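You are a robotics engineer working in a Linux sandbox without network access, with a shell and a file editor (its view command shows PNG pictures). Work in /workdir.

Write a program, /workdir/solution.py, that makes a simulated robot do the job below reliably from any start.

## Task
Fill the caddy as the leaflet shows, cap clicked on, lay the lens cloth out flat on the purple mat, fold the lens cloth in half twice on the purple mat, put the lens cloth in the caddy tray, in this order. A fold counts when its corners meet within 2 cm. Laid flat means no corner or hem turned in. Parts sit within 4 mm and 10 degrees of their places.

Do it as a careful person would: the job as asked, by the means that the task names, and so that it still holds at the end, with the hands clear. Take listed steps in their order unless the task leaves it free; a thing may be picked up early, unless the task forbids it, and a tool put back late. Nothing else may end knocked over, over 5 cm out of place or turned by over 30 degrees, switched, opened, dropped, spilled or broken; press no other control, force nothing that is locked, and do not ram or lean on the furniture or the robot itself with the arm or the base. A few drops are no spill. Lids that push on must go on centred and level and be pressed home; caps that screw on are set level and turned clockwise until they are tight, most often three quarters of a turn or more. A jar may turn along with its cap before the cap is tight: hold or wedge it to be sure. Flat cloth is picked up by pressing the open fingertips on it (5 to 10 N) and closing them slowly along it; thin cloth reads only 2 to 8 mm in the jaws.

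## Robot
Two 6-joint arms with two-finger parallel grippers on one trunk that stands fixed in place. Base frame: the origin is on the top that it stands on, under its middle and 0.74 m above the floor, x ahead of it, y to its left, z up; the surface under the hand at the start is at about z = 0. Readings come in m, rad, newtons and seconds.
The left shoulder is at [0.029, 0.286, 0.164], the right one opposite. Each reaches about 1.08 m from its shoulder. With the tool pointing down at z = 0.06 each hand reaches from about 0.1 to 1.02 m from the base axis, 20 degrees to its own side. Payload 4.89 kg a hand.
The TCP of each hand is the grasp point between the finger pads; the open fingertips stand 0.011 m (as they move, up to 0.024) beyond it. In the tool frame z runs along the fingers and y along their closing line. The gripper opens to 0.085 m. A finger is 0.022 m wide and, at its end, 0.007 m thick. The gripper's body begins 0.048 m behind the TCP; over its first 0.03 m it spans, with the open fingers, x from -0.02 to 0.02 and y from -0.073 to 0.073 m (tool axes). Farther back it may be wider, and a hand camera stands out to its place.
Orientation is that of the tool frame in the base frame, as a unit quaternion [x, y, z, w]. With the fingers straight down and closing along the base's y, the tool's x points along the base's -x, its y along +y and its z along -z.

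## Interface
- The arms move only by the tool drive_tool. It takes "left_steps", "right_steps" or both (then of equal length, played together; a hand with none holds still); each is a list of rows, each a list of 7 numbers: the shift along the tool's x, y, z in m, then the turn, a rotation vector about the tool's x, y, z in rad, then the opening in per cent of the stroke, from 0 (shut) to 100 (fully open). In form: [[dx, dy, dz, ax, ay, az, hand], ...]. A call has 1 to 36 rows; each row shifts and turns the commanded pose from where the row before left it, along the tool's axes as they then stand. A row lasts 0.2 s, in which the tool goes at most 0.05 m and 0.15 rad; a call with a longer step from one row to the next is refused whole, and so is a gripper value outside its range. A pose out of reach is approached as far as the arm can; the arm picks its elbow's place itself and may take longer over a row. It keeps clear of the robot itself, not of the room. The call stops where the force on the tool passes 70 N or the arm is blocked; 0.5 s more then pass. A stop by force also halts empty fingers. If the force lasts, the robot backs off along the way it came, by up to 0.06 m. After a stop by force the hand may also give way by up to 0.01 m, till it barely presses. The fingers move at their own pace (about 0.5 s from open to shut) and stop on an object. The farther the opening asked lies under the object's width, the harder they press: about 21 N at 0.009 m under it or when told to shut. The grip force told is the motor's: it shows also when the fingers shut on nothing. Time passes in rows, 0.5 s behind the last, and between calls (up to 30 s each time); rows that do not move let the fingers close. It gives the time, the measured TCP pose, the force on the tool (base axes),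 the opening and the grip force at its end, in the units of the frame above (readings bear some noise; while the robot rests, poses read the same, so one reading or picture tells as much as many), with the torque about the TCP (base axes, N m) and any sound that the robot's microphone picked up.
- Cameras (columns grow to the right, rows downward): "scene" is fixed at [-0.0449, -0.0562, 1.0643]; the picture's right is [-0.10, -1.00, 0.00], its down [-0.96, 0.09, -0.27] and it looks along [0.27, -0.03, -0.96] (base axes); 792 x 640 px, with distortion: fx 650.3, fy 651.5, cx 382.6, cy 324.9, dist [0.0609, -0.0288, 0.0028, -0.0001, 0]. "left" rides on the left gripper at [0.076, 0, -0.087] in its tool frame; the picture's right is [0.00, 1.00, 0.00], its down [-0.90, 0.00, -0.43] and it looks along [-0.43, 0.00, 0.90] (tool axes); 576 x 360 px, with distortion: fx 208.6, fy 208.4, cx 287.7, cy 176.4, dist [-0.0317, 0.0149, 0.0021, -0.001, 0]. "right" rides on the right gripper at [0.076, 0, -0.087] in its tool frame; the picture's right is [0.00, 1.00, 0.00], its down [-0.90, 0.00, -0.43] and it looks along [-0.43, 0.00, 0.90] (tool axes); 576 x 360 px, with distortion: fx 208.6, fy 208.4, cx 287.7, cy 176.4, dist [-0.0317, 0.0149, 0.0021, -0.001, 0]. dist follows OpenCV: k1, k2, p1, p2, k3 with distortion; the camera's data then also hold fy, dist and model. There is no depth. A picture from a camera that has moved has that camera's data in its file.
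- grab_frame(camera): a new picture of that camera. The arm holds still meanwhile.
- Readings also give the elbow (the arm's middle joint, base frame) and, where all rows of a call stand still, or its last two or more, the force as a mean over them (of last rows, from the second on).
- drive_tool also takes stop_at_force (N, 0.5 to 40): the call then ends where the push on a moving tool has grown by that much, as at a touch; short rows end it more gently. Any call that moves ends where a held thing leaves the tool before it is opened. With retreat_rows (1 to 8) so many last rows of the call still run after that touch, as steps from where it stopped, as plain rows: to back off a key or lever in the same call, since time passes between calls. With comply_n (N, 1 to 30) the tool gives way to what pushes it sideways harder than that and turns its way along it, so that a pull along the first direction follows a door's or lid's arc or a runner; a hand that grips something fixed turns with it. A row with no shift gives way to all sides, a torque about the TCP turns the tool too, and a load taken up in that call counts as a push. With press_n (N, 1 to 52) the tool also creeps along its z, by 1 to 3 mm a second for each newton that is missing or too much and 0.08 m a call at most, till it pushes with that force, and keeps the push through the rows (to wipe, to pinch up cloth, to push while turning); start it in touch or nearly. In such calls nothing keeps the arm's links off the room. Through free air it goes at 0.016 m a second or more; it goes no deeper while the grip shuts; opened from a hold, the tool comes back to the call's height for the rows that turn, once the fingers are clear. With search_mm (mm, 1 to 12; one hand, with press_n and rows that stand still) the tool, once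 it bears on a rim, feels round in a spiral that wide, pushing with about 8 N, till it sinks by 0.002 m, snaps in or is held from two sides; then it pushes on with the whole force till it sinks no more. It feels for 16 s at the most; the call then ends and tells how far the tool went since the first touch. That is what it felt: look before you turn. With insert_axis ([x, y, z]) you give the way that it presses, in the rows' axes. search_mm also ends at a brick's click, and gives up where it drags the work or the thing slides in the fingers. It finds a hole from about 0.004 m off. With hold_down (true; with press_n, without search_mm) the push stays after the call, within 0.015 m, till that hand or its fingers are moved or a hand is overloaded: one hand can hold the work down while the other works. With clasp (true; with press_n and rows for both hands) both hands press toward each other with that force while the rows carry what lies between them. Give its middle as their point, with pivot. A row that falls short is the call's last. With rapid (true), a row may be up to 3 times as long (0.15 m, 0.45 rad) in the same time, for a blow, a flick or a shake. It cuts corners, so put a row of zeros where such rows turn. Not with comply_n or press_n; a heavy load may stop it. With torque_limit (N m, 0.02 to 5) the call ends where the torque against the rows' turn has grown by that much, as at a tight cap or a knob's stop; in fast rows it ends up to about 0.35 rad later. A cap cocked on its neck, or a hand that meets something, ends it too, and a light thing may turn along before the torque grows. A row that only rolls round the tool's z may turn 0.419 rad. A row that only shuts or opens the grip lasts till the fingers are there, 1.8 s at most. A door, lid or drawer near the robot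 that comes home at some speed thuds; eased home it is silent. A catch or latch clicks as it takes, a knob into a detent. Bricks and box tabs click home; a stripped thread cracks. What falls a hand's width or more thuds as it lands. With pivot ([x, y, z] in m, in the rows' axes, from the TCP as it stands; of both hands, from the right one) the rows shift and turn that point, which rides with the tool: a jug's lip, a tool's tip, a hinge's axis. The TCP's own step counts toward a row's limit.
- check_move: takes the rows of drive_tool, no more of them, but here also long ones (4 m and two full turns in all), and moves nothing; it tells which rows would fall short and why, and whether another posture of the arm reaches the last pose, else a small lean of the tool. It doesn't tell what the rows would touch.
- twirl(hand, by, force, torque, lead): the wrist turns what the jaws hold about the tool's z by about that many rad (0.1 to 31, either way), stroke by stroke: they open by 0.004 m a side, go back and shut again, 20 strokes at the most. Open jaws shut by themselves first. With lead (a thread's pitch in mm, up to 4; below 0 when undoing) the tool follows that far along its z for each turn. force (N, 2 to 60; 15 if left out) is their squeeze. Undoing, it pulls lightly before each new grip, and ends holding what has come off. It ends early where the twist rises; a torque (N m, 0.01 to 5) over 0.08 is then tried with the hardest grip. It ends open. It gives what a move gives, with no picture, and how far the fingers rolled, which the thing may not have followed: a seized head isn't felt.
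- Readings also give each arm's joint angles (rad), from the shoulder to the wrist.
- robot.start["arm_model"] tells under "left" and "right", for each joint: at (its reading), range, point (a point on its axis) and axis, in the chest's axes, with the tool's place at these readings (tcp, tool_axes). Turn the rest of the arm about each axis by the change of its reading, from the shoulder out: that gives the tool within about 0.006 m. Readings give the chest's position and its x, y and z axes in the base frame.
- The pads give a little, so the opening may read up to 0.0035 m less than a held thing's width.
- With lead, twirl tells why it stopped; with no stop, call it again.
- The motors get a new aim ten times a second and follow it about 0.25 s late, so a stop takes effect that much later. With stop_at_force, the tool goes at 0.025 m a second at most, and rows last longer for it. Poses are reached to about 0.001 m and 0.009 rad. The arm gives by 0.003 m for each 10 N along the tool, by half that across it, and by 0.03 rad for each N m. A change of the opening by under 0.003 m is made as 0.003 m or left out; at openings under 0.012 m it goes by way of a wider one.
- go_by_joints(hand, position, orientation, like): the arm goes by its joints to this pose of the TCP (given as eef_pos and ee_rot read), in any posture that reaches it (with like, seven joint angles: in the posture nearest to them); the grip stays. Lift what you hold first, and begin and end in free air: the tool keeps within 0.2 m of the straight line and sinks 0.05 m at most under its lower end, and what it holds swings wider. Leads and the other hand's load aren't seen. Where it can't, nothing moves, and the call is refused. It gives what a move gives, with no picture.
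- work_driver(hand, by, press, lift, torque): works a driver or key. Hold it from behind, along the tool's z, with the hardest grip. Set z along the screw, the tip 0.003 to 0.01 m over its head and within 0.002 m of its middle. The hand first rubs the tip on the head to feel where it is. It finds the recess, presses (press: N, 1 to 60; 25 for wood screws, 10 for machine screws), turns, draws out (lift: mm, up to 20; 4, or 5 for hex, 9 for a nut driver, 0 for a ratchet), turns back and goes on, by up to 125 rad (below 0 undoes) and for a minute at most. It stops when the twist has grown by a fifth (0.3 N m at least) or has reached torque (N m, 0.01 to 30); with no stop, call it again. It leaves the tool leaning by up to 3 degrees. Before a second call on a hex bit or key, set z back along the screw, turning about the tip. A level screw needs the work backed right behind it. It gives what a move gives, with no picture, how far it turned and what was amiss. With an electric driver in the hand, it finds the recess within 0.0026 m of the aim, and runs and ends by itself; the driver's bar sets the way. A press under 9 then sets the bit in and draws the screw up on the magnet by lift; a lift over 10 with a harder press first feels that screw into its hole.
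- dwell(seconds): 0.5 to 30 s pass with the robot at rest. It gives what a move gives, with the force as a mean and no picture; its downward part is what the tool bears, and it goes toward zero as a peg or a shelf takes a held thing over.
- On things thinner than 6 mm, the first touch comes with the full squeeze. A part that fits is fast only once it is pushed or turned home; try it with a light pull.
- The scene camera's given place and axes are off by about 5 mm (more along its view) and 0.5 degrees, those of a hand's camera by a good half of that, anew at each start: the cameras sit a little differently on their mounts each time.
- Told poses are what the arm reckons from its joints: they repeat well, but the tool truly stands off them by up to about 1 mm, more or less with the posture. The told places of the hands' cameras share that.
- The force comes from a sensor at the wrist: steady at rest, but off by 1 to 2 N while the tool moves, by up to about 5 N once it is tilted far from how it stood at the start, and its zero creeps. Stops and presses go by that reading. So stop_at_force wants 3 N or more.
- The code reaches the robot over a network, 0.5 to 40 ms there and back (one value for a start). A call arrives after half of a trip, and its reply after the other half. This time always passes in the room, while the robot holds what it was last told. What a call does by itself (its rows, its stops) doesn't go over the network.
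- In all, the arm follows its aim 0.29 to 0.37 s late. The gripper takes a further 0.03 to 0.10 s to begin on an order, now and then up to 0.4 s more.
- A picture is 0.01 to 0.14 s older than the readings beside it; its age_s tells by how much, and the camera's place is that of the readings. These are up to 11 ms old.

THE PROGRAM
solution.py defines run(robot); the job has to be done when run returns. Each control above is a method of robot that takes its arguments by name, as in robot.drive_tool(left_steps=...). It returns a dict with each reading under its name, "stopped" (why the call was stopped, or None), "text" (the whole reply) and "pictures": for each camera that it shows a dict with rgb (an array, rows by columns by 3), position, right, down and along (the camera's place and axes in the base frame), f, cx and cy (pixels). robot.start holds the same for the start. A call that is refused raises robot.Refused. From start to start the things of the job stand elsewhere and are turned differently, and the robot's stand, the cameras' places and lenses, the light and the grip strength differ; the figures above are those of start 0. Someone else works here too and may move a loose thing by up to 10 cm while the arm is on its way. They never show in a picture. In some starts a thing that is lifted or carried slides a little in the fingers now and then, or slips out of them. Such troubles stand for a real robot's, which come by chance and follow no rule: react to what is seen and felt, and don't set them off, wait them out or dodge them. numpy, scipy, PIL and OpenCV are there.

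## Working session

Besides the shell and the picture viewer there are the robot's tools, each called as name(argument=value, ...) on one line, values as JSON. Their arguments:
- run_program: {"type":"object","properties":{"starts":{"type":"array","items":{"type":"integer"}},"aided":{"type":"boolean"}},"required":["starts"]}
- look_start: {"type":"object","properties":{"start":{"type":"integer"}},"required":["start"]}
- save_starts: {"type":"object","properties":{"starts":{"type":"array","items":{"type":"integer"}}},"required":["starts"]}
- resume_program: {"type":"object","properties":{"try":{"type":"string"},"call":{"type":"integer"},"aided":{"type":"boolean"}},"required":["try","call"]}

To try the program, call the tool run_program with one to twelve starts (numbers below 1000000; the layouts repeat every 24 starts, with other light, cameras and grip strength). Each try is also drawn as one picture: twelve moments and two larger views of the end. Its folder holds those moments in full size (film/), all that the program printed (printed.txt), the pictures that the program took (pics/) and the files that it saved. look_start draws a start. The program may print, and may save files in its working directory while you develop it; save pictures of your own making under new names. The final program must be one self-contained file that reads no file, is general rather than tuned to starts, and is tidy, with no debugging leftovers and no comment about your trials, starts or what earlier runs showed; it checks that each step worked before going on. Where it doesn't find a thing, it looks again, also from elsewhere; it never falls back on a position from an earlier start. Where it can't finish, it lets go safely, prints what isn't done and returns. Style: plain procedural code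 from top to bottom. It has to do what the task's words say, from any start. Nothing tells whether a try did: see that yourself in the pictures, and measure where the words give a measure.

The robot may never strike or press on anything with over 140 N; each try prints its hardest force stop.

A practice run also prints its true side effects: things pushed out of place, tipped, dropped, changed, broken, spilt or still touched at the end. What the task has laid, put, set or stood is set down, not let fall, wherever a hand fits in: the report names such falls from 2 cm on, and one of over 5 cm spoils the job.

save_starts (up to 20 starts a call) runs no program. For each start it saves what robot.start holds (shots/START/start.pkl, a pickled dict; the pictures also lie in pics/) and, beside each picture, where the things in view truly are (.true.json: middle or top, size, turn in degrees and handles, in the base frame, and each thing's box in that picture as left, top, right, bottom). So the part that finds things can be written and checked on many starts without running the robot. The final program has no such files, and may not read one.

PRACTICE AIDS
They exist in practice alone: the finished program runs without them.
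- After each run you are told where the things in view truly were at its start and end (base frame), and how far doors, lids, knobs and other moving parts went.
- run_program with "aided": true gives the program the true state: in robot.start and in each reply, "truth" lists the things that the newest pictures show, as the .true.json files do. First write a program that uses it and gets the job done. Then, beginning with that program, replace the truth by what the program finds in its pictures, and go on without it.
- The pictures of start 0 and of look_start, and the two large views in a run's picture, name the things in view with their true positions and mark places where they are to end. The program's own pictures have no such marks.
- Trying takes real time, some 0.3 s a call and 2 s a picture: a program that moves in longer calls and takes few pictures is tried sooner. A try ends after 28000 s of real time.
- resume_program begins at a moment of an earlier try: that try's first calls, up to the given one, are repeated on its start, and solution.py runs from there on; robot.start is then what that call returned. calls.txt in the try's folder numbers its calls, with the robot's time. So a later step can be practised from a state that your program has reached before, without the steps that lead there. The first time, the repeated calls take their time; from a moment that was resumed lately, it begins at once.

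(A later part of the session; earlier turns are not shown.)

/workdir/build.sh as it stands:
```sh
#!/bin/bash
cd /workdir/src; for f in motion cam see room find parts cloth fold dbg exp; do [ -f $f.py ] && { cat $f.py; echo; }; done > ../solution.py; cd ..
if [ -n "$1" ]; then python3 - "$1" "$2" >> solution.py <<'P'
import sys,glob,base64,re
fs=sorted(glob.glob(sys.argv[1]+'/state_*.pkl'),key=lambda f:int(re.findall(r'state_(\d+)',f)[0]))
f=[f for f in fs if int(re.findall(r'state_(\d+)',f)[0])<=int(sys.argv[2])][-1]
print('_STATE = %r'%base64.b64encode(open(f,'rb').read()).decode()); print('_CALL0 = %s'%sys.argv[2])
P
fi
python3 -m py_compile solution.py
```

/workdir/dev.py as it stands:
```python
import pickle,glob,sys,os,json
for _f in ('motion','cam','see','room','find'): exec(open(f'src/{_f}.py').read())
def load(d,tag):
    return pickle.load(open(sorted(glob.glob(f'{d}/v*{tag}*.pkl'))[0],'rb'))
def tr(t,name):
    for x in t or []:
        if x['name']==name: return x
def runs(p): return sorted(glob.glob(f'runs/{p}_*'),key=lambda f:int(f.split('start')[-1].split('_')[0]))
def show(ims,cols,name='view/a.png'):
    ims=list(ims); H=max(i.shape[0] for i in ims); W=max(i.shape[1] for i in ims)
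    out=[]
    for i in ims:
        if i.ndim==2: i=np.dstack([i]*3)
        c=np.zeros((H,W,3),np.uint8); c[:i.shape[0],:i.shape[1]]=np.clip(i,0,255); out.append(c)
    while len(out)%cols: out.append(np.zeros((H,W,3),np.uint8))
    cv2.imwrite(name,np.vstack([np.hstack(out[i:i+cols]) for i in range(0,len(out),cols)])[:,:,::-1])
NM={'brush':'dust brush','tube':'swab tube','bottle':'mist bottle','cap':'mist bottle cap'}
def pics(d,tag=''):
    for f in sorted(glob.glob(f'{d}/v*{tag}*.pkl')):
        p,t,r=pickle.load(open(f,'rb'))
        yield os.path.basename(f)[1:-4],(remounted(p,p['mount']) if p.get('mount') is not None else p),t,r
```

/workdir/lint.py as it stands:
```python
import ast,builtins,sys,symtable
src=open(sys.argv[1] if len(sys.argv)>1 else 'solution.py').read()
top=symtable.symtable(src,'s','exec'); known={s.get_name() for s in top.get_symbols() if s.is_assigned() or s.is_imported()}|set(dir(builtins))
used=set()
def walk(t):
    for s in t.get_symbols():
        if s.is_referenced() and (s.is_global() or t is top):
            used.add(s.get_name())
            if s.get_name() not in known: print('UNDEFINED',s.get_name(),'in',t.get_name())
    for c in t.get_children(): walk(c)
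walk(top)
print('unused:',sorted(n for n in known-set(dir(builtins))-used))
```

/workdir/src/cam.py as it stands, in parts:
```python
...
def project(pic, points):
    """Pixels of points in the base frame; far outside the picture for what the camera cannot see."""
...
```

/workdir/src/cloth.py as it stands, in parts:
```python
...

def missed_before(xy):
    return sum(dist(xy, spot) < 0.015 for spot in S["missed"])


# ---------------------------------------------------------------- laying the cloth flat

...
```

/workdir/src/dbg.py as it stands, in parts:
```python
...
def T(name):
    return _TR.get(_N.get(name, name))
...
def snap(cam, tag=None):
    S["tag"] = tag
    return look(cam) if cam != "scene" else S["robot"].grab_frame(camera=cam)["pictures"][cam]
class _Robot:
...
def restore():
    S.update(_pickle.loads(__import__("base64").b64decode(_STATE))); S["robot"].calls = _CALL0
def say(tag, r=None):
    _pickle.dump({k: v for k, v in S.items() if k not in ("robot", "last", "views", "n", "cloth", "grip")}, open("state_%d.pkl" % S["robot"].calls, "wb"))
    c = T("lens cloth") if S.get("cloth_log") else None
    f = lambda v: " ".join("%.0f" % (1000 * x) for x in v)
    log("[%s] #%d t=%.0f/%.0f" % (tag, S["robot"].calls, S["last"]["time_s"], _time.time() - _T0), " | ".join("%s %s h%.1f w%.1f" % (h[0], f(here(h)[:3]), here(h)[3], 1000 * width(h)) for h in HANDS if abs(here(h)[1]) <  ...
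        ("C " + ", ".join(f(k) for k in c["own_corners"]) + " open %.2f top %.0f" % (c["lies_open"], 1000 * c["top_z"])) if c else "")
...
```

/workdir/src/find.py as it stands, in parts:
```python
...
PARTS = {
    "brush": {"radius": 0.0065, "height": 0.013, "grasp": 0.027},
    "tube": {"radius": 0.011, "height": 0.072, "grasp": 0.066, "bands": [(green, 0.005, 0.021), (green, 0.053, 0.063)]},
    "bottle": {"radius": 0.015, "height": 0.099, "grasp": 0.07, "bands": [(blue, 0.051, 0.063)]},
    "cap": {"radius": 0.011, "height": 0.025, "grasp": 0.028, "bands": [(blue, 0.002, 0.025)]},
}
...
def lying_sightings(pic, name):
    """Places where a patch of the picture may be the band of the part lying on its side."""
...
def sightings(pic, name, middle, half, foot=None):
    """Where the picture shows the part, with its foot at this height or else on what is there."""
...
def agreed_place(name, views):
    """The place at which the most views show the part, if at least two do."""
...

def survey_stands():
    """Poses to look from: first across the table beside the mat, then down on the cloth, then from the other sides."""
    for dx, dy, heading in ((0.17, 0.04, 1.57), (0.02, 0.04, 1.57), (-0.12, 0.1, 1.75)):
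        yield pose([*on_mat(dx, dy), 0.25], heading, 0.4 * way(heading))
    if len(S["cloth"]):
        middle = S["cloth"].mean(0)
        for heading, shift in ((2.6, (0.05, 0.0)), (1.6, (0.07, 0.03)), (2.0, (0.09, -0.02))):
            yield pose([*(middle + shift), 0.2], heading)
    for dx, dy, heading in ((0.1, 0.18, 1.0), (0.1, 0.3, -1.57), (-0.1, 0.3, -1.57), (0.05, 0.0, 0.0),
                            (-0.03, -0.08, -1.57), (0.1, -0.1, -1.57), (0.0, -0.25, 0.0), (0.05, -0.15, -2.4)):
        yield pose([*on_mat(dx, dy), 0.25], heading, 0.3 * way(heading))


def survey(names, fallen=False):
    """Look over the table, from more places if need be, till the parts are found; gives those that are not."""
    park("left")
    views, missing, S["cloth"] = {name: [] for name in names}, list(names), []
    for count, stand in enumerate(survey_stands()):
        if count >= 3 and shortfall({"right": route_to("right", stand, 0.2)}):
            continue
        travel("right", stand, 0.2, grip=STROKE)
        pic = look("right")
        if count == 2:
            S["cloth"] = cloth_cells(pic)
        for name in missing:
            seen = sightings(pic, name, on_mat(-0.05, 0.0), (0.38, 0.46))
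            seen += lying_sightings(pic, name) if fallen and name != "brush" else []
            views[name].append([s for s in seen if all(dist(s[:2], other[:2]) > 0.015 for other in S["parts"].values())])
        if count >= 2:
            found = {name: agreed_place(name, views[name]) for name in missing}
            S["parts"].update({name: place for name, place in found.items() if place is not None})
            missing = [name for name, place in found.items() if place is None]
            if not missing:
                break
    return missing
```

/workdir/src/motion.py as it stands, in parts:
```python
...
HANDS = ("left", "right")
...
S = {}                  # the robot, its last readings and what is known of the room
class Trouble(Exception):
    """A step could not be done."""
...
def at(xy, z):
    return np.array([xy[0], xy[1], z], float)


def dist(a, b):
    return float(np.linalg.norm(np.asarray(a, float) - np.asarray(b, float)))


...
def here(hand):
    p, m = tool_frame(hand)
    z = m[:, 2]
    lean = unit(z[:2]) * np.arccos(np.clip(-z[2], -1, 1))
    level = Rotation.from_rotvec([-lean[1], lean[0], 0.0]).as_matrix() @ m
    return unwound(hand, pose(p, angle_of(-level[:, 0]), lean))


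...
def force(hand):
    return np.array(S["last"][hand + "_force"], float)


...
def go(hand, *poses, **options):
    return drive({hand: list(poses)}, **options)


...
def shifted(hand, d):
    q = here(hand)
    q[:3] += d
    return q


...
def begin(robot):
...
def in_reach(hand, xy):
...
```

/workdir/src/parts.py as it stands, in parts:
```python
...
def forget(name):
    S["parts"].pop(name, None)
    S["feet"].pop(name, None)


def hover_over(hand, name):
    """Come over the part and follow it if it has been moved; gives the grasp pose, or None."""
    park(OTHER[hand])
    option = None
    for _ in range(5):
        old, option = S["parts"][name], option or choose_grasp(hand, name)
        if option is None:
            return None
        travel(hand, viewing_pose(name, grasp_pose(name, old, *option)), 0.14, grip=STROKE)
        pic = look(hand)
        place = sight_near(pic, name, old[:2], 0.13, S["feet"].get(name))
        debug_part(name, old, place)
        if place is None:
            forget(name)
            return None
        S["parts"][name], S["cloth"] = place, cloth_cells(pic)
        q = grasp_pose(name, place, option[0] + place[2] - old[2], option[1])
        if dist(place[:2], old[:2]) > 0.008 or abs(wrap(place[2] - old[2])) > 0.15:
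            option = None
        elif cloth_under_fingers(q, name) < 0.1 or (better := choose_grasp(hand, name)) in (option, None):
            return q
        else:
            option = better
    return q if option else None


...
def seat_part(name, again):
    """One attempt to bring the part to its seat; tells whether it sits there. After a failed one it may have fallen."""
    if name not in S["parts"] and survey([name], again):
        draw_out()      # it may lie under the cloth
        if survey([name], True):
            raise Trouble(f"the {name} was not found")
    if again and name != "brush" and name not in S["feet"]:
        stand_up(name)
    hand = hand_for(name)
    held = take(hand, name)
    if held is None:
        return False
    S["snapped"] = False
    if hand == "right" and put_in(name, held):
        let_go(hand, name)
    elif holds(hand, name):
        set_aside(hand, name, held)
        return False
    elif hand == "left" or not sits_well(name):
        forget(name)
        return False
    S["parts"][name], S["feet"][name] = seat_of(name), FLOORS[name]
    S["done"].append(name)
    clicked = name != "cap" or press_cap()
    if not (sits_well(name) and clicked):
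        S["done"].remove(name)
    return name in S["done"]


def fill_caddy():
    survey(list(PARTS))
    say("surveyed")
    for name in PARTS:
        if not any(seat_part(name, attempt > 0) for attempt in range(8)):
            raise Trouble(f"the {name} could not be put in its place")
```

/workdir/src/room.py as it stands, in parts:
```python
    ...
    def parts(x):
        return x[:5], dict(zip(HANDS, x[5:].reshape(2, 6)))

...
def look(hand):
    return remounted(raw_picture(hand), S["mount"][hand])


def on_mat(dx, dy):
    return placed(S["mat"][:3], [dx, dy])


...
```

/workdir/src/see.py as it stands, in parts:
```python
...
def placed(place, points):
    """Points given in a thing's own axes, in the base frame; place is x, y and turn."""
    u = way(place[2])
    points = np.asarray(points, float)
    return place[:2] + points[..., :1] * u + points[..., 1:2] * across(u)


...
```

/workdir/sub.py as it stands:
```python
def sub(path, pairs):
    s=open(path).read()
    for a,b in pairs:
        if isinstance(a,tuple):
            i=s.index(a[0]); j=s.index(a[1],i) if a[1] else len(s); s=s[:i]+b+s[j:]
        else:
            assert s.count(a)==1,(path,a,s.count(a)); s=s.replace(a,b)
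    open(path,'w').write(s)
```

run_program(starts=[80,84,85,86,89,74], aided=true)

```text
start 80: the program ran to its end; ended at 272 s after 405 calls; force stops 0; side effects: none; picture: runs/062_start80/film.png
truly, at the start (base frame, m): dust brush middle [0.219, 0.277, 0.007], turned -157.0 degrees; swab tube middle [0.55, 0.202, 0.036], turned 57.0 degrees; mist bottle middle [0.41, 0.315, 0.05], turned 62.0 degrees; mist bottle cap middle [0.568, 0.134, 0.013], turned 86.0 degrees; lens cloth middle [0.047, 0.223, 0.016], its own corners [[0.146, 0.215, 0.012], [0.112, 0.288, 0.007], [-0.013, 0.198, 0.001], [0.048, 0.111, 0.001]], 27% lying open; purple mat top [0.38, 0.01, 0.002], turned -90.0 degrees; caddy tray top [0.322, -0.282, 0.004], turned -90.0 degrees; leaflet middle [0.635, -0.342, 0.133], turned -92.0 degrees; thumb nut middle [0.485, 0.49, 0.009], turned -90.0 degrees; top pad middle [0.42, 0.465, 0.006], turned -90.0 degrees; cleaning caddy middle [0.35, -0.282, 0.01], turned -90.0 degrees; thumb nut middle [0.485, 0.542, 0.009], turned -90.0 degrees; thumb nut middle [0.485, 0.594, 0.009], turned -90.0 degrees; pressure plate middle [0.295, 0.48, 0.02], turned -90.0 degrees
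truly, at the end (base frame, m): dust brush middle [0.444, -0.282, 0.023], turned -90.0 degrees; swab tube middle [0.443, -0.357, 0.04], turned -126.0 degrees; mist bottle middle [0.443, -0.207, 0.054], turned 20.0 degrees; mist bottle cap middle [0.661, -0.059, 0.013], turned 15.0 degrees; lens cloth middle [0.047, 0.223, 0.016], its own corners [[0.146, 0.215, 0.012], [0.112, 0.288, 0.007], [-0.013, 0.198, 0.001], [0.048, 0.111, 0.001]], 27% lying open; purple mat top [0.38, 0.01, 0.002], turned -90.0 degrees; caddy tray top [0.322, -0.282, 0.004], turned -90.0 degrees
brush dropped [0.322 0.011 0.009] 0 t=44
tube dropped [ 0.483 -0.033  0.013] 89 t=95
bottle dropped [0.422 0.113 0.052] 0 t=189
cap dropped [ 0.661 -0.059  0.013] 0 t=243
TROUBLE the cap could not be put in its place

start 84: the program ran to its end; ended at 293 s after 424 calls; force stops 0; side effects: none; picture: runs/062_start84/film.png
truly, at the start (base frame, m): dust brush middle [0.33, 0.215, 0.007], turned -163.0 degrees; swab tube middle [0.353, 0.292, 0.036], turned -127.0 degrees; mist bottle middle [0.603, 0.243, 0.05], turned 133.0 degrees; mist bottle cap middle [0.247, 0.24, 0.013], turned 25.0 degrees; lens cloth middle [0.089, 0.232, 0.018], its own corners [[0.174, 0.18, 0.001], [0.178, 0.26, 0.011], [0.015, 0.239, 0.001], [0.046, 0.127, 0.001]], 27% lying open; purple mat top [0.38, 0.01, 0.002], turned -90.0 degrees; caddy tray top [0.322, -0.282, 0.004], turned -90.0 degrees; leaflet middle [0.632, -0.279, 0.133], turned -96.0 degrees; thumb nut middle [0.485, 0.49, 0.009], turned -90.0 degrees; cleaning caddy middle [0.35, -0.282, 0.01], turned -90.0 degrees; top pad middle [0.42, 0.465, 0.006], turned -90.0 degrees; thumb nut middle [0.485, 0.542, 0.009],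 turned -90.0 degrees; leaflet middle [0.637, 0.68, 0.133], turned -90.0 degrees; thumb nut middle [0.485, 0.594, 0.009], turned -90.0 degrees; thumb nut middle [0.485, 0.646, 0.009], turned -90.0 degrees
truly, at the end (base frame, m): dust brush middle [0.444, -0.282, 0.022], turned -90.0 degrees; swab tube middle [0.443, -0.357, 0.04], turned 37.0 degrees; mist bottle middle [0.52, 0.007, 0.052], turned 122.0 degrees; mist bottle cap middle [0.247, 0.24, 0.013], turned 25.0 degrees; lens cloth middle [0.089, 0.232, 0.018], its own corners [[0.174, 0.18, 0.001], [0.178, 0.26, 0.011], [0.015, 0.239, 0.001], [0.046, 0.127, 0.001]], 27% lying open; purple mat top [0.38, 0.01, 0.002], turned -90.0 degrees; caddy tray top [0.322, -0.282, 0.004], turned -90.0 degrees
brush dropped [ 0.456 -0.301  0.027] 0 t=44
tube dropped [ 0.368 -0.046  0.013] 89 t=120
bottle dropped [0.52  0.007 0.052] 0 t=259
TROUBLE the bottle could not be put in its place

start 85: the program ran to its end; ended at 972 s after 819 calls; force stops 72, the hardest at 81 N; side effects: none; picture: runs/062_start85/film.png
truly, at the start (base frame, m): dust brush middle [0.601, 0.299, 0.007], turned 33.0 degrees; swab tube middle [0.399, 0.284, 0.036], turned 16.0 degrees; mist bottle middle [0.251, 0.243, 0.05], turned 100.0 degrees; mist bottle cap middle [0.323, 0.232, 0.013], turned 168.0 degrees; lens cloth middle [0.09, 0.184, 0.017], its own corners [[0.184, 0.16, 0.006], [0.163, 0.239, 0.011], [0.002, 0.163, 0.001], [0.094, 0.082, 0.001]], 26% lying open; purple mat top [0.38, 0.01, 0.002], turned -90.0 degrees; caddy tray top [0.322, -0.282, 0.004], turned -90.0 degrees; leaflet middle [0.637, 0.68, 0.133], turned -90.0 degrees; thumb nut middle [0.485, 0.49, 0.009], turned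 -90.0 degrees; thumb nut middle [0.485, 0.542, 0.009], turned -90.0 degrees; thumb nut middle [0.485, 0.594, 0.009], turned -90.0 degrees; leaflet middle [0.645, -0.35, 0.133], turned -90.0 degrees; thumb nut middle [0.485, 0.646, 0.009], turned -90.0 degrees; top pad middle [0.42, 0.465, 0.006], turned -90.0 degrees; new screen middle [0.42, 0.608, 0.01], turned -90.0 degrees; cleaning caddy middle [0.35, -0.282, 0.01], turned -90.0 degrees
truly, at the end (base frame, m): dust brush middle [0.445, -0.284, 0.022], turned -90.0 degrees; swab tube middle [0.444, -0.356, 0.04], turned 62.0 degrees; mist bottle middle [0.709, 0.227, 0.015], turned -129.0 degrees; mist bottle cap middle [0.323, 0.232, 0.013], turned 168.0 degrees; lens cloth middle [0.09, 0.184, 0.017], its own corners [[0.184, 0.16, 0.006], [0.163, 0.239, 0.011], [0.002, 0.163, 0.001], [0.094, 0.082, 0.001]], 26% lying open; purple mat top [0.38, 0.01, 0.002], turned -90.0 degrees; caddy tray top [0.322, -0.282, 0.004], turned -90.0 degrees; thumb nut middle [0.485, 0.49, 0.009], turned -90.0 degrees; top pad middle [0.42, 0.465, 0.006], turned -90.0 degrees; thumb nut middle [0.485, 0.542, 0.009], turned -90.0 degrees
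brush dropped [ 0.431 -0.121  0.009] 0 t=86
tube dropped [ 0.45  -0.445  0.011] 89 t=162
bottle dropped [0.698 0.212 0.015] 90 t=276
TROUBLE the bottle could not be put in its place

start 86: the program ran to its end; ended at 346 s after 459 calls; force stops 0; side effects: none; picture: runs/062_start86/film.png
truly, at the start (base frame, m): dust brush middle [0.596, 0.21, 0.007], turned -48.0 degrees; swab tube middle [0.493, 0.319, 0.036], turned -45.0 degrees; mist bottle middle [0.253, 0.234, 0.05], turned 33.0 degrees; mist bottle cap middle [0.133, 0.2, 0.013], turned -106.0 degrees; lens cloth middle [0.111, 0.238, 0.02], its own corners [[0.222, 0.218, 0.026], [0.196, 0.265, 0.008], [0.026, 0.241, 0.001], [0.078, 0.131, 0.001]], 27% lying open; purple mat top [0.38, 0.01, 0.002], turned -90.0 degrees; caddy tray top [0.322, -0.282, 0.004], turned -90.0 degrees; leaflet middle [0.65, -0.339, 0.133], turned -90.0 degrees; cleaning caddy middle [0.35, -0.282, 0.01], turned -90.0 degrees; thumb nut middle [0.485, 0.49, 0.009], turned -90.0 degrees; thumb nut middle [0.485, 0.542, 0.009], turned -90.0 degrees; leaflet middle [0.637, 0.68, 0.133], turned -90.0 degrees; top pad middle [0.42, 0.465, 0.006], turned -90.0 degrees; thumb nut middle [0.485, 0.594, 0.009], turned -90.0 degrees; thumb nut middle [0.485, 0.646, 0.009], turned -90.0 degrees
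truly, at the end (base frame, m): dust brush middle [0.444, -0.282, 0.023], turned -90.0 degrees; swab tube middle [0.444, -0.356, 0.04], turned -59.0 degrees; lens cloth middle [0.111, 0.238, 0.02], its own corners [[0.222, 0.218, 0.026], [0.196, 0.265, 0.008], [0.026, 0.241, 0.001], [0.078, 0.131, 0.001]], 27% lying open; caddy tray top [0.322, -0.282, 0.004], turned -90.0 degrees
brush dropped [ 0.48  -0.148  0.009] 0 t=96
tube dropped [ 0.442 -0.035  0.013] 89 t=169
bottle dropped [ 0.376 -0.05   0.052] 0 t=312
TROUBLE the bottle could not be put in its place

start 89: the program ran to its end; ended at 405 s after 329 calls; force stops 0; side effects: none; picture: runs/062_start89/film.png
truly, at the start (base frame, m): dust brush middle [0.565, 0.151, 0.007], turned -51.0 degrees; swab tube middle [0.405, 0.281, 0.036], turned -73.0 degrees; mist bottle middle [0.174, 0.226, 0.05], turned 38.0 degrees; mist bottle cap middle [0.44, 0.205, 0.013], turned 45.0 degrees; lens cloth middle [0.029, 0.215, 0.017], its own corners [[0.114, 0.168, 0.001], [0.117, 0.242, 0.011], [-0.047, 0.228, 0.001], [-0.005, 0.111, 0.001]], 27% lying open; purple mat top [0.33, -0.04, 0.002], turned -90.0 degrees; caddy tray top [0.272, -0.332, 0.004], turned -90.0 degrees; leaflet middle [0.595, -0.4, 0.133], turned -90.0 degrees; cleaning caddy middle [0.3, -0.332, 0.01], turned -90.0 degrees; thumb nut middle [0.435, 0.44, 0.009], turned -90.0 degrees; top pad middle [0.37, 0.415, 0.006], turned -90.0 degrees; thumb nut middle [0.435, 0.492, 0.009], turned -90.0 degrees; leaflet middle [0.587, 0.63, 0.133], turned -90.0 degrees; thumb nut middle [0.435, 0.544, 0.009], turned -90.0 degrees
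truly, at the end (base frame, m): dust brush middle [0.392, -0.337, 0.022], turned -91.0 degrees; swab tube middle [0.392, -0.408, 0.04], turned 149.0 degrees; mist bottle middle [0.328, -0.268, 0.026], turned 40.0 degrees; mist bottle cap middle [0.44, 0.205, 0.013], turned 45.0 degrees; lens cloth middle [0.029, 0.215, 0.017], its own corners [[0.114, 0.168, 0.001], [0.117, 0.242, 0.011], [-0.047, 0.228, 0.001], [-0.005, 0.111, 0.001]], 27% lying open; purple mat top [0.33, -0.04, 0.002], turned -90.0 degrees; caddy tray top [0.27, -0.334, 0.004], turned -90.0 degrees; top pad middle [0.37, 0.415, 0.006], turned -90.0 degrees; thumb nut middle [0.435, 0.44, 0.009], turned -90.0 degrees; pressure plate middle [0.245, 0.43, 0.02], turned -90.0 degrees; thumb nut middle [0.435, 0.492, 0.009], turned -90.0 degrees; thumb nut middle [0.435, 0.544, 0.009], turned -90.0 degrees; new screen middle [0.37, 0.558, 0.01], turned -90.0 degrees; thumb nut middle [0.435, 0.596, 0.009], turned -90.0 degrees
brush dropped [ 0.42  -0.282  0.027] 0 t=46
tube dropped [ 0.461 -0.335  0.011] 89 t=137
bottle dropped [ 0.328 -0.268  0.026] 110 t=240
TROUBLE the bottle could not be put in its place

start 74: the program ran to its end; ended at 356 s after 273 calls; force stops 0; side effects: none; picture: runs/062_start74/film.png
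truly, at the start (base frame, m): dust brush middle [0.478, 0.125, 0.007], turned -103.0 degrees; swab tube middle [0.363, 0.123, 0.036], turned -16.0 degrees; mist bottle middle [0.304, 0.132, 0.05], turned -145.0 degrees; lens cloth middle [0.107, 0.122, 0.018], its own corners [[0.199, 0.079, 0.02], [0.19, 0.163, 0.011], [0.039, 0.117, 0.001], [0.062, 0.02, 0.001]], 25% lying open; purple mat top [0.38, -0.09, 0.002], turned -90.0 degrees; caddy tray top [0.322, -0.382, 0.004], turned -90.0 degrees; leaflet middle [0.647, -0.423, 0.133], turned -89.0 degrees; cleaning caddy middle [0.35, -0.382, 0.01], turned -90.0 degrees; thumb nut middle [0.485, 0.39, 0.009], turned -90.0 degrees; top pad middle [0.42, 0.365, 0.006], turned -90.0 degrees
truly, at the end (base frame, m): dust brush middle [0.444, -0.383, 0.022], turned -89.0 degrees; swab tube middle [0.443, -0.456, 0.04], turned -130.0 degrees; mist bottle middle [0.332, -0.093, 0.017], turned -140.0 degrees; mist bottle cap middle [0.121, 0.098, 0.013], turned -102.0 degrees; lens cloth middle [0.107, 0.122, 0.018], its own corners [[0.2, 0.08, 0.021], [0.19, 0.163, 0.011], [0.039, 0.117, 0.001], [0.062, 0.02, 0.001]], 25% lying open; purple mat top [0.38, -0.09, 0.002], turned -90.0 degrees; caddy tray top [0.322, -0.382, 0.004], turned -90.0 degrees; pressure plate middle [0.295, 0.38, 0.02], turned -90.0 degrees; top pad middle [0.42, 0.365, 0.006], turned -90.0 degrees
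brush dropped [ 0.483 -0.014  0.009] 90 t=69
tube dropped [ 0.416 -0.234  0.013] 89 t=120
bottle dropped [ 0.332 -0.093  0.017] 90 t=237
TROUBLE the bottle could not be put in its place
```

```bash
cd /workdir; for s in 84 89 74; do echo "== $s"; sed -n '/dropped tube/,$p' runs/062_start$s/log.txt | grep -v "^caddy\|^clear\|^slide" | cut -c1-150 | awk 'NR<=16 || /dropped/ {print; if (/dropped/) n=0; next} {n++; if (n<14) print}'; done
```

```text
== 84
[dropped tube] #93 t=120/182 r 414 -145 190 h1.0 w0.0  
sits tube None
  check: right hand would fall short: row 3 (row 3: joint 3 at its end (1 is at the shoulder); short by 0.024 m and 0.489 rad; no clear posture reache
toppled tube [ 0.36954647 -0.04717438  2.47065347] ([0.368, -0.046, 0.013], -128.0, 89)
[lying shut] #130 t=160/245 r 370 -47 28 h-0.7 w21.8  
[lain] #134 t=172/262 r 338 -10 150 h3.1 w35.1  
toppled tube [ 0.33792432 -0.00875451  0.00079936] ([0.342, -0.009, 0.013], 90.0, 89)
[slant shut] #140 t=183/274 r 363 -9 24 h0.0 w21.8  
  #141 t=184 STOP stopped in row 6 (right hand): the held thing left the tool; the commanded pose is now the measured one []
[stood] #141 t=184/276 r 354 -7 86 h-0.0 w0.0  
toppled tube [0.35638983 0.00048702 0.07678585] ([0.36, 0.0, 0.013], 94.0, 89)
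[slant shut] #149 t=196/292 r 382 3 24 h0.1 w22.2  
  #150 t=197 STOP stopped in row 5 (right hand): the held thing left the tool; the commanded pose is now the measured one []
[stood] #150 t=197/294 r 377 2 84 h0.1 w0.0  
toppled tube [ 3.64081058e-01 -1.63256430e-04  8.36670166e-02] ([0.369, 0.0, 0.013], 94.0, 89)
[slant shut] #158 t=210/315 r 390 2 25 h0.1 w21.8  
[stood] #160 t=216/325 r 359 -0 59 h0.1 w21.8  
toppled tube None ([0.37, 0.0, 0.038], 82.0, 0)
part tube survey err [0.1 0.3] close err along -0.1 across 1.3 
[shut] #171 t=228/342 r 369 1 66 h0.8 w22.6  
part tube survey err [-1.  -0.2] close err along -0.6 across 2.2 
[down] #177 t=237/361 r 443 -357 68 h0.0 w22.6  
sits tube [-0.6  1. ]
part bottle survey err [-3.5 -1.9] close err along -1.7 across 1.6 
[shut] #187 t=250/380 r 601 243 70 h0.8 w30.0  
part bottle survey err [-1.3 -1.1] close err along -1.2 across 1.4 
  #191 t=255 STOP None ['heard: thud']
[dropped bottle] #194 t=259/394 r 499 -47 190 h0.8 w0.0  
sits bottle None
  check: left hand would fall short: row 9, 10, 11, 12 (row 9: the arm would meet the robot's body; short by 0.022 m and 0.035 rad; no clear posture r
  check: left hand would fall short: row 9, 10, 11, 12 (row 9: the arm would meet the robot's body; short by 0.021 m and 0.017 rad; no clear posture r
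  check: left hand would fall short: row 9, 10, 11, 12 (row 9: the arm would meet the robot's body; short by 0.017 m and 0.035 rad; no clear posture r
  check: left hand would fall short: row 15, 16, 17, 18 (row 15: the arm would meet the robot's body; short by 0.022 m and 0.035 rad; no clear posture
  check: left hand would fall short: row 15, 16, 17, 18 (row 15: the arm would meet the robot's body; short by 0.01 m and 0.052 rad; no clear posture 
  check: left hand would fall short: row 15, 16, 17, 18, 19, 20, 21 (row 15: the arm would meet the robot's body; short by 0.036 m and 0.07 rad; no cl
  check: left hand would fall short: row 17, 18, 19, 20, 21 (row 17: the arm would meet the robot's body; short by 0.009 m and 0.0 rad; no clear postu
toppled bottle None ([0.52, 0.007, 0.052], 122.0, 0)
  check: left hand would fall short: row 12, 13, 14, 15, 16, 17, 18, 19, 20, 21 (row 12: the arm would meet the robot's body; short by 0.03 m and 0.07
  check: left hand would fall short: row 12, 13, 14, 15, 16, 17, 18, 19, 20, 21 (row 12: the arm would meet the robot's body; short by 0.092 m and 0.2
  check: left hand would fall short: row 12, 13, 14, 15, 16, 17, 18, 19, 20, 21 (row 12: the arm would meet the robot's body; short by 0.035 m and 0.1
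  check: left hand would fall short: row 15, 16, 17, 18, 19, 20, 21, 22, 23, 24 (row 15: the arm would meet the robot's body; short by 0.028 m and 0.0
== 89
[dropped tube] #93 t=137/217 r 395 -416 190 h1.0 w0.0  
sits tube None
toppled tube [ 0.45856813 -0.33443939  0.06506431] ([0.461, -0.335, 0.011], -88.0, 89)
[lying shut] #132 t=177/283 r 459 -334 28 h0.1 w22.0  
[lain] #136 t=186/297 r 291 -62 150 h0.0 w35.6  
toppled tube [ 0.29167144 -0.05707749  0.01288489] ([0.293, -0.057, 0.013], -92.0, 89)
[slant shut] #142 t=195/312 r 316 -57 26 h0.0 w22.0  
[stood] #144 t=200/322 r 287 -58 61 h0.0 w22.0  
toppled tube None ([0.298, -0.057, 0.038], -167.0, 0)
part tube survey err [-0.3 -0. ] close err along 3.0 across -0.1 
[shut] #155 t=211/340 r 301 -55 66 h0.8 w22.4  
part tube survey err [2.2 2.1] close err along 2.9 across -0.1 
[down] #161 t=219/359 r 396 -409 68 h0.0 w22.4  
sits tube [-0.   0.1]
part bottle survey err [-0.1 -2.7] close err along 0.4 across 2.7 
[shut] #171 t=231/379 r 172 227 70 h1.3 w30.0  
part bottle survey err [0.5 0.1] close err along 1.5 across 0.8 
  #175 t=237 STOP None ['heard: thud']
[dropped bottle] #178 t=240/395 r 418 -312 190 h1.3 w0.0  
sits bottle None
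toppled bottle None ([0.328, -0.268, 0.026], 40.0, 110)
part bottle [0.39430809 0.19906527 0.        ] None
toppled bottle None ([0.328, -0.268, 0.026], 40.0, 110)
part bottle [0.42425937 0.20491301 0.        ] None
toppled bottle None ([0.328, -0.268, 0.026], 40.0, 110)
part bottle [0.39700634 0.19934643 0.        ] None
toppled bottle None ([0.328, -0.268, 0.026], 40.0, 110)
part bottle [0.39636824 0.19921814 0.        ] None
toppled bottle None ([0.328, -0.268, 0.026], 40.0, 110)
part bottle [0.39538964 0.19912656 0.        ] None
toppled bottle None ([0.328, -0.268, 0.026], 40.0, 110)
part bottle [0.39736042 0.19950584 0.        ] None
== 74
[dropped tube] #92 t=120/180 r 428 -350 190 h0.3 w0.0  
sits tube None
toppled tube [ 0.41577306 -0.23595794  1.65540624] ([0.416, -0.234, 0.013], 5.0, 89)
[lying shut] #128 t=157/237 r 415 -236 28 h1.7 w21.5  
[lain] #132 t=167/252 r 339 -109 150 h0.0 w35.3  
toppled tube [ 0.33820484 -0.1080228   0.00041475] ([0.342, -0.109, 0.013], -90.0, 89)
[slant shut] #138 t=176/263 r 364 -108 24 h-0.0 w22.4  
  #139 t=178 STOP stopped in row 5 (right hand): the held thing left the tool; the commanded pose is now the measured one []
[stood] #139 t=178/265 r 359 -108 85 h0.0 w0.0  
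toppled tube [ 0.33594086 -0.10704962 -0.00053064] ([0.339, -0.108, 0.013], -90.0, 89)
[slant shut] #147 t=190/281 r 361 -108 25 h-0.0 w22.4  
[stood] #149 t=196/292 r 331 -107 60 h-0.0 w22.1  
toppled tube None ([0.343, -0.107, 0.038], -99.0, 0)
part tube survey err [-1.1 -0.1] close err along 0.1 across 0.8 
[shut] #160 t=207/313 r 343 -106 66 h0.5 w22.4  
part tube survey err [ 0.7 -0.3] close err along 0.9 across 0.3 
[down] #166 t=216/327 r 444 -456 68 h-0.0 w22.4  
sits tube [-1.2  1.2]
part bottle survey err [ 0.8 -0.7] close err along -0.1 across -0.0 
[shut] #176 t=228/348 r 304 132 70 h1.0 w29.7  
part bottle survey err [-0.  -0.1] close err along 0.9 across 0.9 
  #180 t=233 STOP None ['heard: thud']
[dropped bottle] #183 t=237/364 r 421 -231 190 h1.0 w0.0  
sits bottle None
toppled bottle None ([0.332, -0.093, 0.017], -140.0, 90)
part bottle survey err [-202.6  179.6] close err along 50.1 across 271.8 
part bottle survey err [-211.1  178.3] close err along 115.5 across 249.2 
[shut] #205 t=262/409 r 122 84 69 h1.3 w0.0  
toppled bottle None ([0.332, -0.093, 0.017], -140.0, 90)
part bottle survey err [-210.2  176.8] close err along 115.0 across 249.5 
[shut] #216 t=277/425 r 122 84 70 h1.3 w0.0  
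toppled bottle None ([0.332, -0.093, 0.017], -140.0, 90)
part bottle survey err [-210.4  176.7] close err along 117.1 across 248.4 
[shut] #227 t=292/442 r 122 83 70 h1.3 w0.0  
toppled bottle None ([0.332, -0.093, 0.017], -140.0, 90)
part bottle survey err [-210.2  176.6] close err along 115.0 across 249.6 
```

```bash
cd /workdir && sed -n '/dropped cap/,$p' runs/062_start80/log.txt | cut -c1-150 | head -8;  sed -n '/dropped bottle/,$p' runs/062_start85/log.txt | cut -c1-170 | head -14; for s in 80 84 85 86 89 74; do echo $s $(grep -c "stood" runs/062_start$s/log.txt) $(grep -c "lain" runs/062_start$s/log.txt); done
```

```text
[dropped cap] #175 t=243/398 r 497 -62 191 h0.5 w0.0  
caddy [ 0.3493 -0.2821 -0.0042] 0.40 1.00
caddy [ 0.3493 -0.282  -0.0013] 0.41 1.00
sits cap None
  check: left hand would fall short: row 9, 10, 11, 12 (row 9: the arm would meet the robot's body; short by 0.016 m and 0.017 rad; no clear posture r
  check: left hand would fall short: row 9, 10, 11, 12 (row 9: the arm would meet the robot's body; short by 0.017 m and 0.017 rad; no clear posture r
  check: left hand would fall short: row 9, 10, 11, 12 (row 9: the arm would meet the robot's body; short by 0.017 m and 0.035 rad; no clear posture r
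  check: left hand would fall short: row 15, 16, 17, 18 (row 15: the arm would meet the robot's body; short by 0.014 m and 0.017 rad; no clear posture
[dropped bottle] #192 t=276/436 r 433 -179 190 h1.0 w0.0  
caddy [ 0.35   -0.2808  0.0024] 0.40 1.00
caddy [ 0.3497 -0.2805  0.0025] 0.40 1.00
sits bottle None
toppled bottle [0.71251893 0.22548163 5.58844734] ([0.709, 0.227, 0.015], -129.0, 90)
  #209 t=306 STOP stopped in row 12 (left hand): the force on the tool passed its limit at 70 N (the readings are from after the stop); the commanded pose is now the meas
[lying shut] #211 t=308/480 l 688 202 191 h-1.2 w0.0  
[lain] #213 t=311/482 l 688 202 231 h-1.2 w43.2  
toppled bottle [0.71271139 0.22588827 5.60844295] ([0.709, 0.227, 0.015], -129.0, 90)
  #219 t=317 STOP stopped in row 13 (left hand): the force on the tool passed its limit at 70 N (the readings are from after the stop); the commanded pose is now the meas
[lying shut] #221 t=320/491 l 691 203 178 h-1.1 w0.0  
[lain] #223 t=322/494 l 690 203 216 h-1.1 w42.9  
toppled bottle [0.7125107  0.22557183 5.58844734] ([0.709, 0.227, 0.015], -129.0, 90)
  #229 t=328 STOP stopped in row 13 (left hand): the force on the tool passed its limit at 81 N (the readings are from after the stop); the commanded pose is now the meas
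80 1 1
84 3 1
85 1 57
86 1 2
89 1 1
74 2 1
```

```bash
cd /workdir && cat > /tmp/t.py <<'E'
exec(open('dev.py').read())
log=print
ims=[]
for s,name in ((80,'cap'),(84,'bottle'),(86,'bottle'),(89,'bottle'),(74,'bottle')):
    d=f'runs/062_start{s}'
    st=sorted(glob.glob(d+'/state_*.pkl'),key=lambda f:int(f.split('_')[-1][:-4])); S.update(pickle.load(open(st[-1],'rb')))
    P=list(pics(d)); k=max(i for i,p in enumerate(P) if 'drop' in p[0])
    V=[]
    for n,p,t,r in P[k+1:]:
        if 'survey' in n: V.append((p,sightings(p,name,on_mat(-0.05,0),(0.38,0.46))+lying_sightings(p,name)))
        elif V: break
    a=agreed_place(name,[v for p,v in V]); print(s,name,len(V),np.round(a,3),{k:np.round(v[:2],3).tolist() for k,v in S['parts'].items()})
    for p,v in V[:3]:
        im=p['rgb'].copy()
        for x in v: cv2.circle(im,tuple(int(u) for u in project(p,at(x[:2],0.02))),8,(255,0,0),1)
        ims.append(cv2.resize(im,None,fx=0.8,fy=0.8))
show(ims,3)
E
python3 /tmp/t.py
```

```text
80 cap 6 [-0.022  0.005  0.   ] {'brush': [0.442, -0.282], 'tube': [0.442, -0.357], 'bottle': [0.441, -0.207], 'cap': [-0.022, 0.005]}
84 bottle 6 [0.247 0.236 0.   ] {'cap': [0.245, 0.24], 'brush': [0.443, -0.282], 'tube': [0.442, -0.356], 'bottle': [-0.028, 0.012]}
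86 bottle 6 [0.136 0.195 0.   ] {'cap': [0.132, 0.199], 'brush': [0.442, -0.282], 'tube': [0.442, -0.356], 'bottle': [-0.028, 0.012]}
89 bottle 6 [0.438 0.199 0.   ] {'cap': [0.441, 0.207], 'brush': [0.393, -0.338], 'tube': [0.394, -0.409]}
74 bottle 3 [0.129 0.087 0.   ] {'cap': [0.638, -0.314], 'brush': [0.442, -0.383], 'tube': [0.442, -0.455], 'bottle': [0.122, 0.083]}
```

View /workdir/view/a.png

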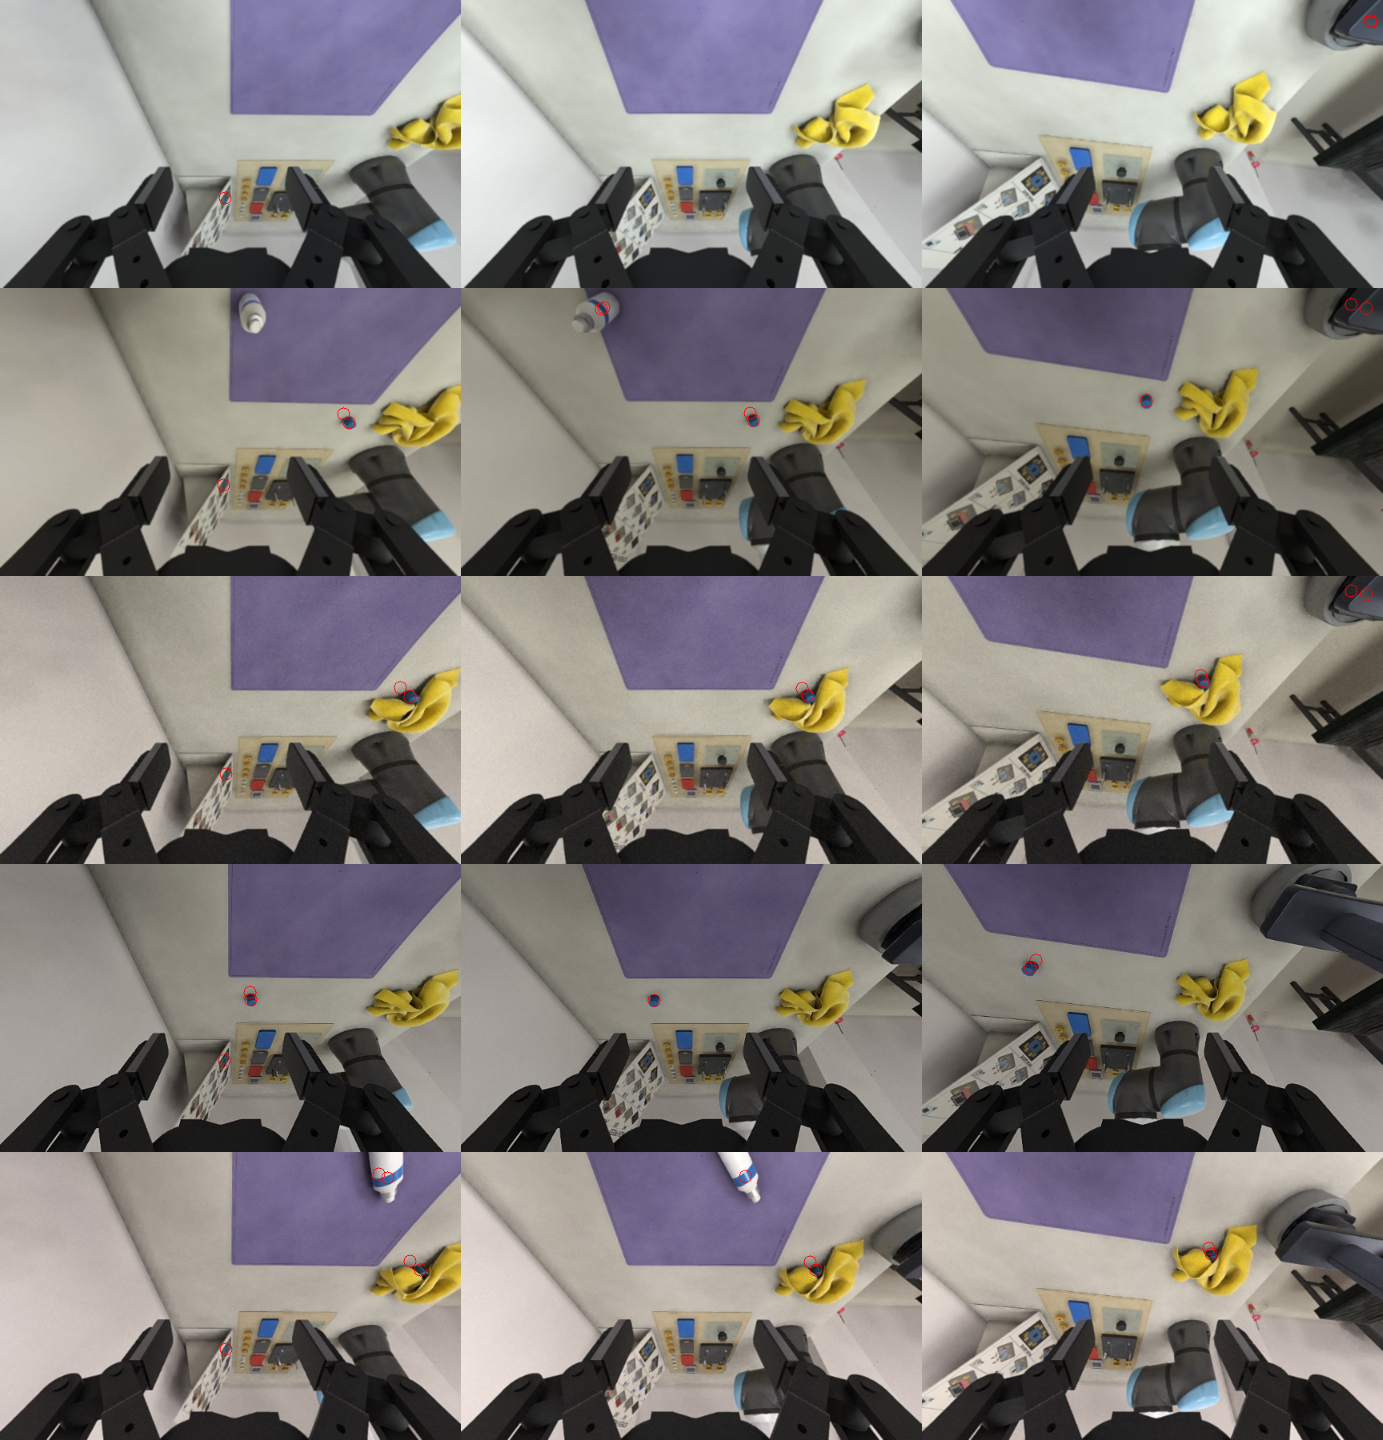

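```bash
cd /workdir && cat > /tmp/e.py <<'E'
from sub import sub
sub('src/find.py',[
('def survey_stands():','''def may_be_at(xy):
    """Whether a part can be fetched from here: in reach, short of the wall and the leaflet, and not tried twice in vain."""
    ahead, aside = placed(S["mat"][:3] * [0, 0, -1], xy - S["mat"][:2])
    return (any(in_reach(hand, xy) for hand in HANDS) and np.linalg.norm(xy) > 0.1
            and ahead < (0.16 if aside < -0.1 else 0.31) and missed_before(xy) < 2)


def missed_before(xy):
    return sum(dist(xy, spot) < 0.015 for spot in S["missed"])


def without_known_parts(pic):
    """The picture with the bands of the parts whose places are known painted over."""
    rgb, cube = pic["rgb"].copy(), 0.016 * np.array(list(product((-1, 1), repeat=3)))
    for name, place in S["parts"].items():
        for _, low, high in PARTS[name].get("bands", []):
            pixels = project(pic, at(place, S["feet"].get(name, 0.0) + (low + high) / 2) + cube)
            if pixels.min() > -1e3:
                cv2.fillConvexPoly(rgb, cv2.convexHull(pixels.astype(np.int32)), (128, 128, 128))
    return {**pic, "rgb": rgb}


def survey_stands():'''),
('''        pic = look("right")
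        if count == 2:''','''        pic = without_known_parts(look("right"))
        if count == 2:'''),
('''[s for s in seen if all(dist(s[:2], other[:2]) > 0.015 for other in S["parts"].values())]''','[s for s in seen if may_be_at(s[:2])]'),
])
sub('src/cloth.py',[('''def missed_before(xy):
    return sum(dist(xy, spot) < 0.015 for spot in S["missed"])


''','')])
sub('src/parts.py',[
('''        if place is None:
            forget(name)
            return None
        S["parts"][name], S["cloth"]''','''        if place is None:
            return None
        S["parts"][name], S["cloth"]'''),
('''    if held is None:
        return False
    S["snapped"]''','''    if held is None:
        S["missed"].append(S["parts"][name][:2])
        forget(name)
        return False
    S["snapped"]'''),
('''        if not any(seat_part(name, attempt > 0) for attempt in range(8)):
            raise Trouble(f"the {name} could not be put in its place")
''','''        if not any(seat_part(name, attempt > 0) for attempt in range(10)):
            raise Trouble(f"the {name} could not be put in its place")
        S["missed"] = []
'''),
])
E
python3 /tmp/e.py; grep -n "cap\|pinch\|surveyed" runs/051_start74/log.txt | head -12 | cut -c1-140; ls runs/051_start74 | grep -c survey; cat > src/exp.py <<'E'
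def run(robot):
    begin(_Robot(robot)); restore()
    S["grip"]["right"] = 0.0
    q0 = here("right"); snap("right", "a"); snap("scene", "a")
    for k in range(6):
        go("right", shifted("right", [0, 0, 0.01]), hold=2); say("up"); t = T("tube"); snap("right", "a"); t = T("tube"); log("  ", t["centre"], t["yaw"], t["tilt"], force("right"))
    q = here("right")
    for k in range(1, 7):
        q[4] = -1.05 + 0.26 * k
        go("right", q, hold=2); say("turn"); snap("right", "a"); t = T("tube"); log("  ", t["centre"], t["yaw"], t["tilt"], force("right"))
E
./build.sh runs/062_start74 138; python3 lint.py
```

```text
0
unused: ['fill_caddy', 'find_mat', 'run', 'stow_cloth']
grep: runs/051_start74/log.txt: No such file or directory
ls: cannot access 'runs/051_start74': No such file or directory
```

resume_program(try="runs/062_start74", call=138, aided=true)

```text
start 74: the program ran to its end; ended at 194 s after 26 calls; force stops 0; side effects: none; picture: runs/063_start74/film.png
truly, at the start (base frame, m): dust brush middle [0.478, 0.125, 0.007], turned -103.0 degrees; swab tube middle [0.363, 0.123, 0.036], turned -16.0 degrees; mist bottle middle [0.304, 0.132, 0.05], turned -145.0 degrees; lens cloth middle [0.107, 0.122, 0.018], its own corners [[0.199, 0.079, 0.02], [0.19, 0.163, 0.011], [0.039, 0.117, 0.001], [0.062, 0.02, 0.001]], 25% lying open; purple mat top [0.38, -0.09, 0.002], turned -90.0 degrees; caddy tray top [0.322, -0.382, 0.004], turned -90.0 degrees; leaflet middle [0.647, -0.423, 0.133], turned -89.0 degrees; cleaning caddy middle [0.35, -0.382, 0.01], turned -90.0 degrees; thumb nut middle [0.485, 0.39, 0.009], turned -90.0 degrees; top pad middle [0.42, 0.365, 0.006], turned -90.0 degrees
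truly, at the end (base frame, m): dust brush middle [0.444, -0.383, 0.022], turned -89.0 degrees; swab tube middle [0.326, -0.106, 0.013], turned -89.0 degrees; mist bottle cap middle [0.121, 0.098, 0.013], turned -102.0 degrees; lens cloth middle [0.107, 0.122, 0.018], its own corners [[0.199, 0.079, 0.02], [0.19, 0.163, 0.011], [0.039, 0.117, 0.001], [0.062, 0.02, 0.001]], 25% lying open; purple mat top [0.38, -0.09, 0.002], turned -90.0 degrees; caddy tray top [0.322, -0.382, 0.004], turned -90.0 degrees; cleaning caddy middle [0.35, -0.382, 0.01], turned -90.0 degrees; leaflet middle [0.647, -0.423, 0.133], turned -89.0 degrees
```

```bash
cd /workdir && cut -c1-150 runs/063_start74/log.txt | grep -v "^\[" ; cat > /tmp/v.py <<'E'
exec(open('dev.py').read())
ims=[cv2.resize(p['rgb'][120:360,168:408],None,fx=1.2,fy=1.2) for n,p,t,r in pics('runs/063_start74','right_a')][:10]
show(ims,5)
E
python3 /tmp/v.py; ls -d runs/*start74 runs/*start50 runs/*start2
```

```text
   [0.341, -0.108, 0.023] -90.0 89 [-4.   1.1 -0.8]
   [0.341, -0.108, 0.033] -90.0 89 [-4.1  0.4 -1.4]
  #145 t=180 STOP stopped in row 3 (right hand): the held thing left the tool; the commanded pose is now the measured one []
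   [0.326, -0.106, 0.013] -89.0 89 [-4.3  1.5 -0.9]
   [0.326, -0.106, 0.013] -89.0 89 [-4.2  0.8 -0.4]
   [0.326, -0.106, 0.013] -89.0 89 [-4.6  0.9 -0.5]
   [0.326, -0.106, 0.013] -89.0 89 [-4.6  1.6 -0.3]
   [0.326, -0.106, 0.013] -89.0 89 [-3.6  1.8 -0.4]
   [0.326, -0.106, 0.013] -89.0 89 [-2.6  1.  -0.3]
   [0.326, -0.106, 0.013] -89.0 89 [-1.5  0.6 -0.3]
   [0.326, -0.106, 0.013] -89.0 89 [-0.4  0.2 -0.5]
   [0.326, -0.106, 0.013] -89.0 89 [ 0.6  0.1 -0.8]
   [0.326, -0.106, 0.013] -89.0 89 [ 1.5  0.  -0.5]
runs/013_start2
runs/014_start2
runs/037_start50
runs/038_start50
runs/039_start74
runs/062_start74
runs/063_start74
```

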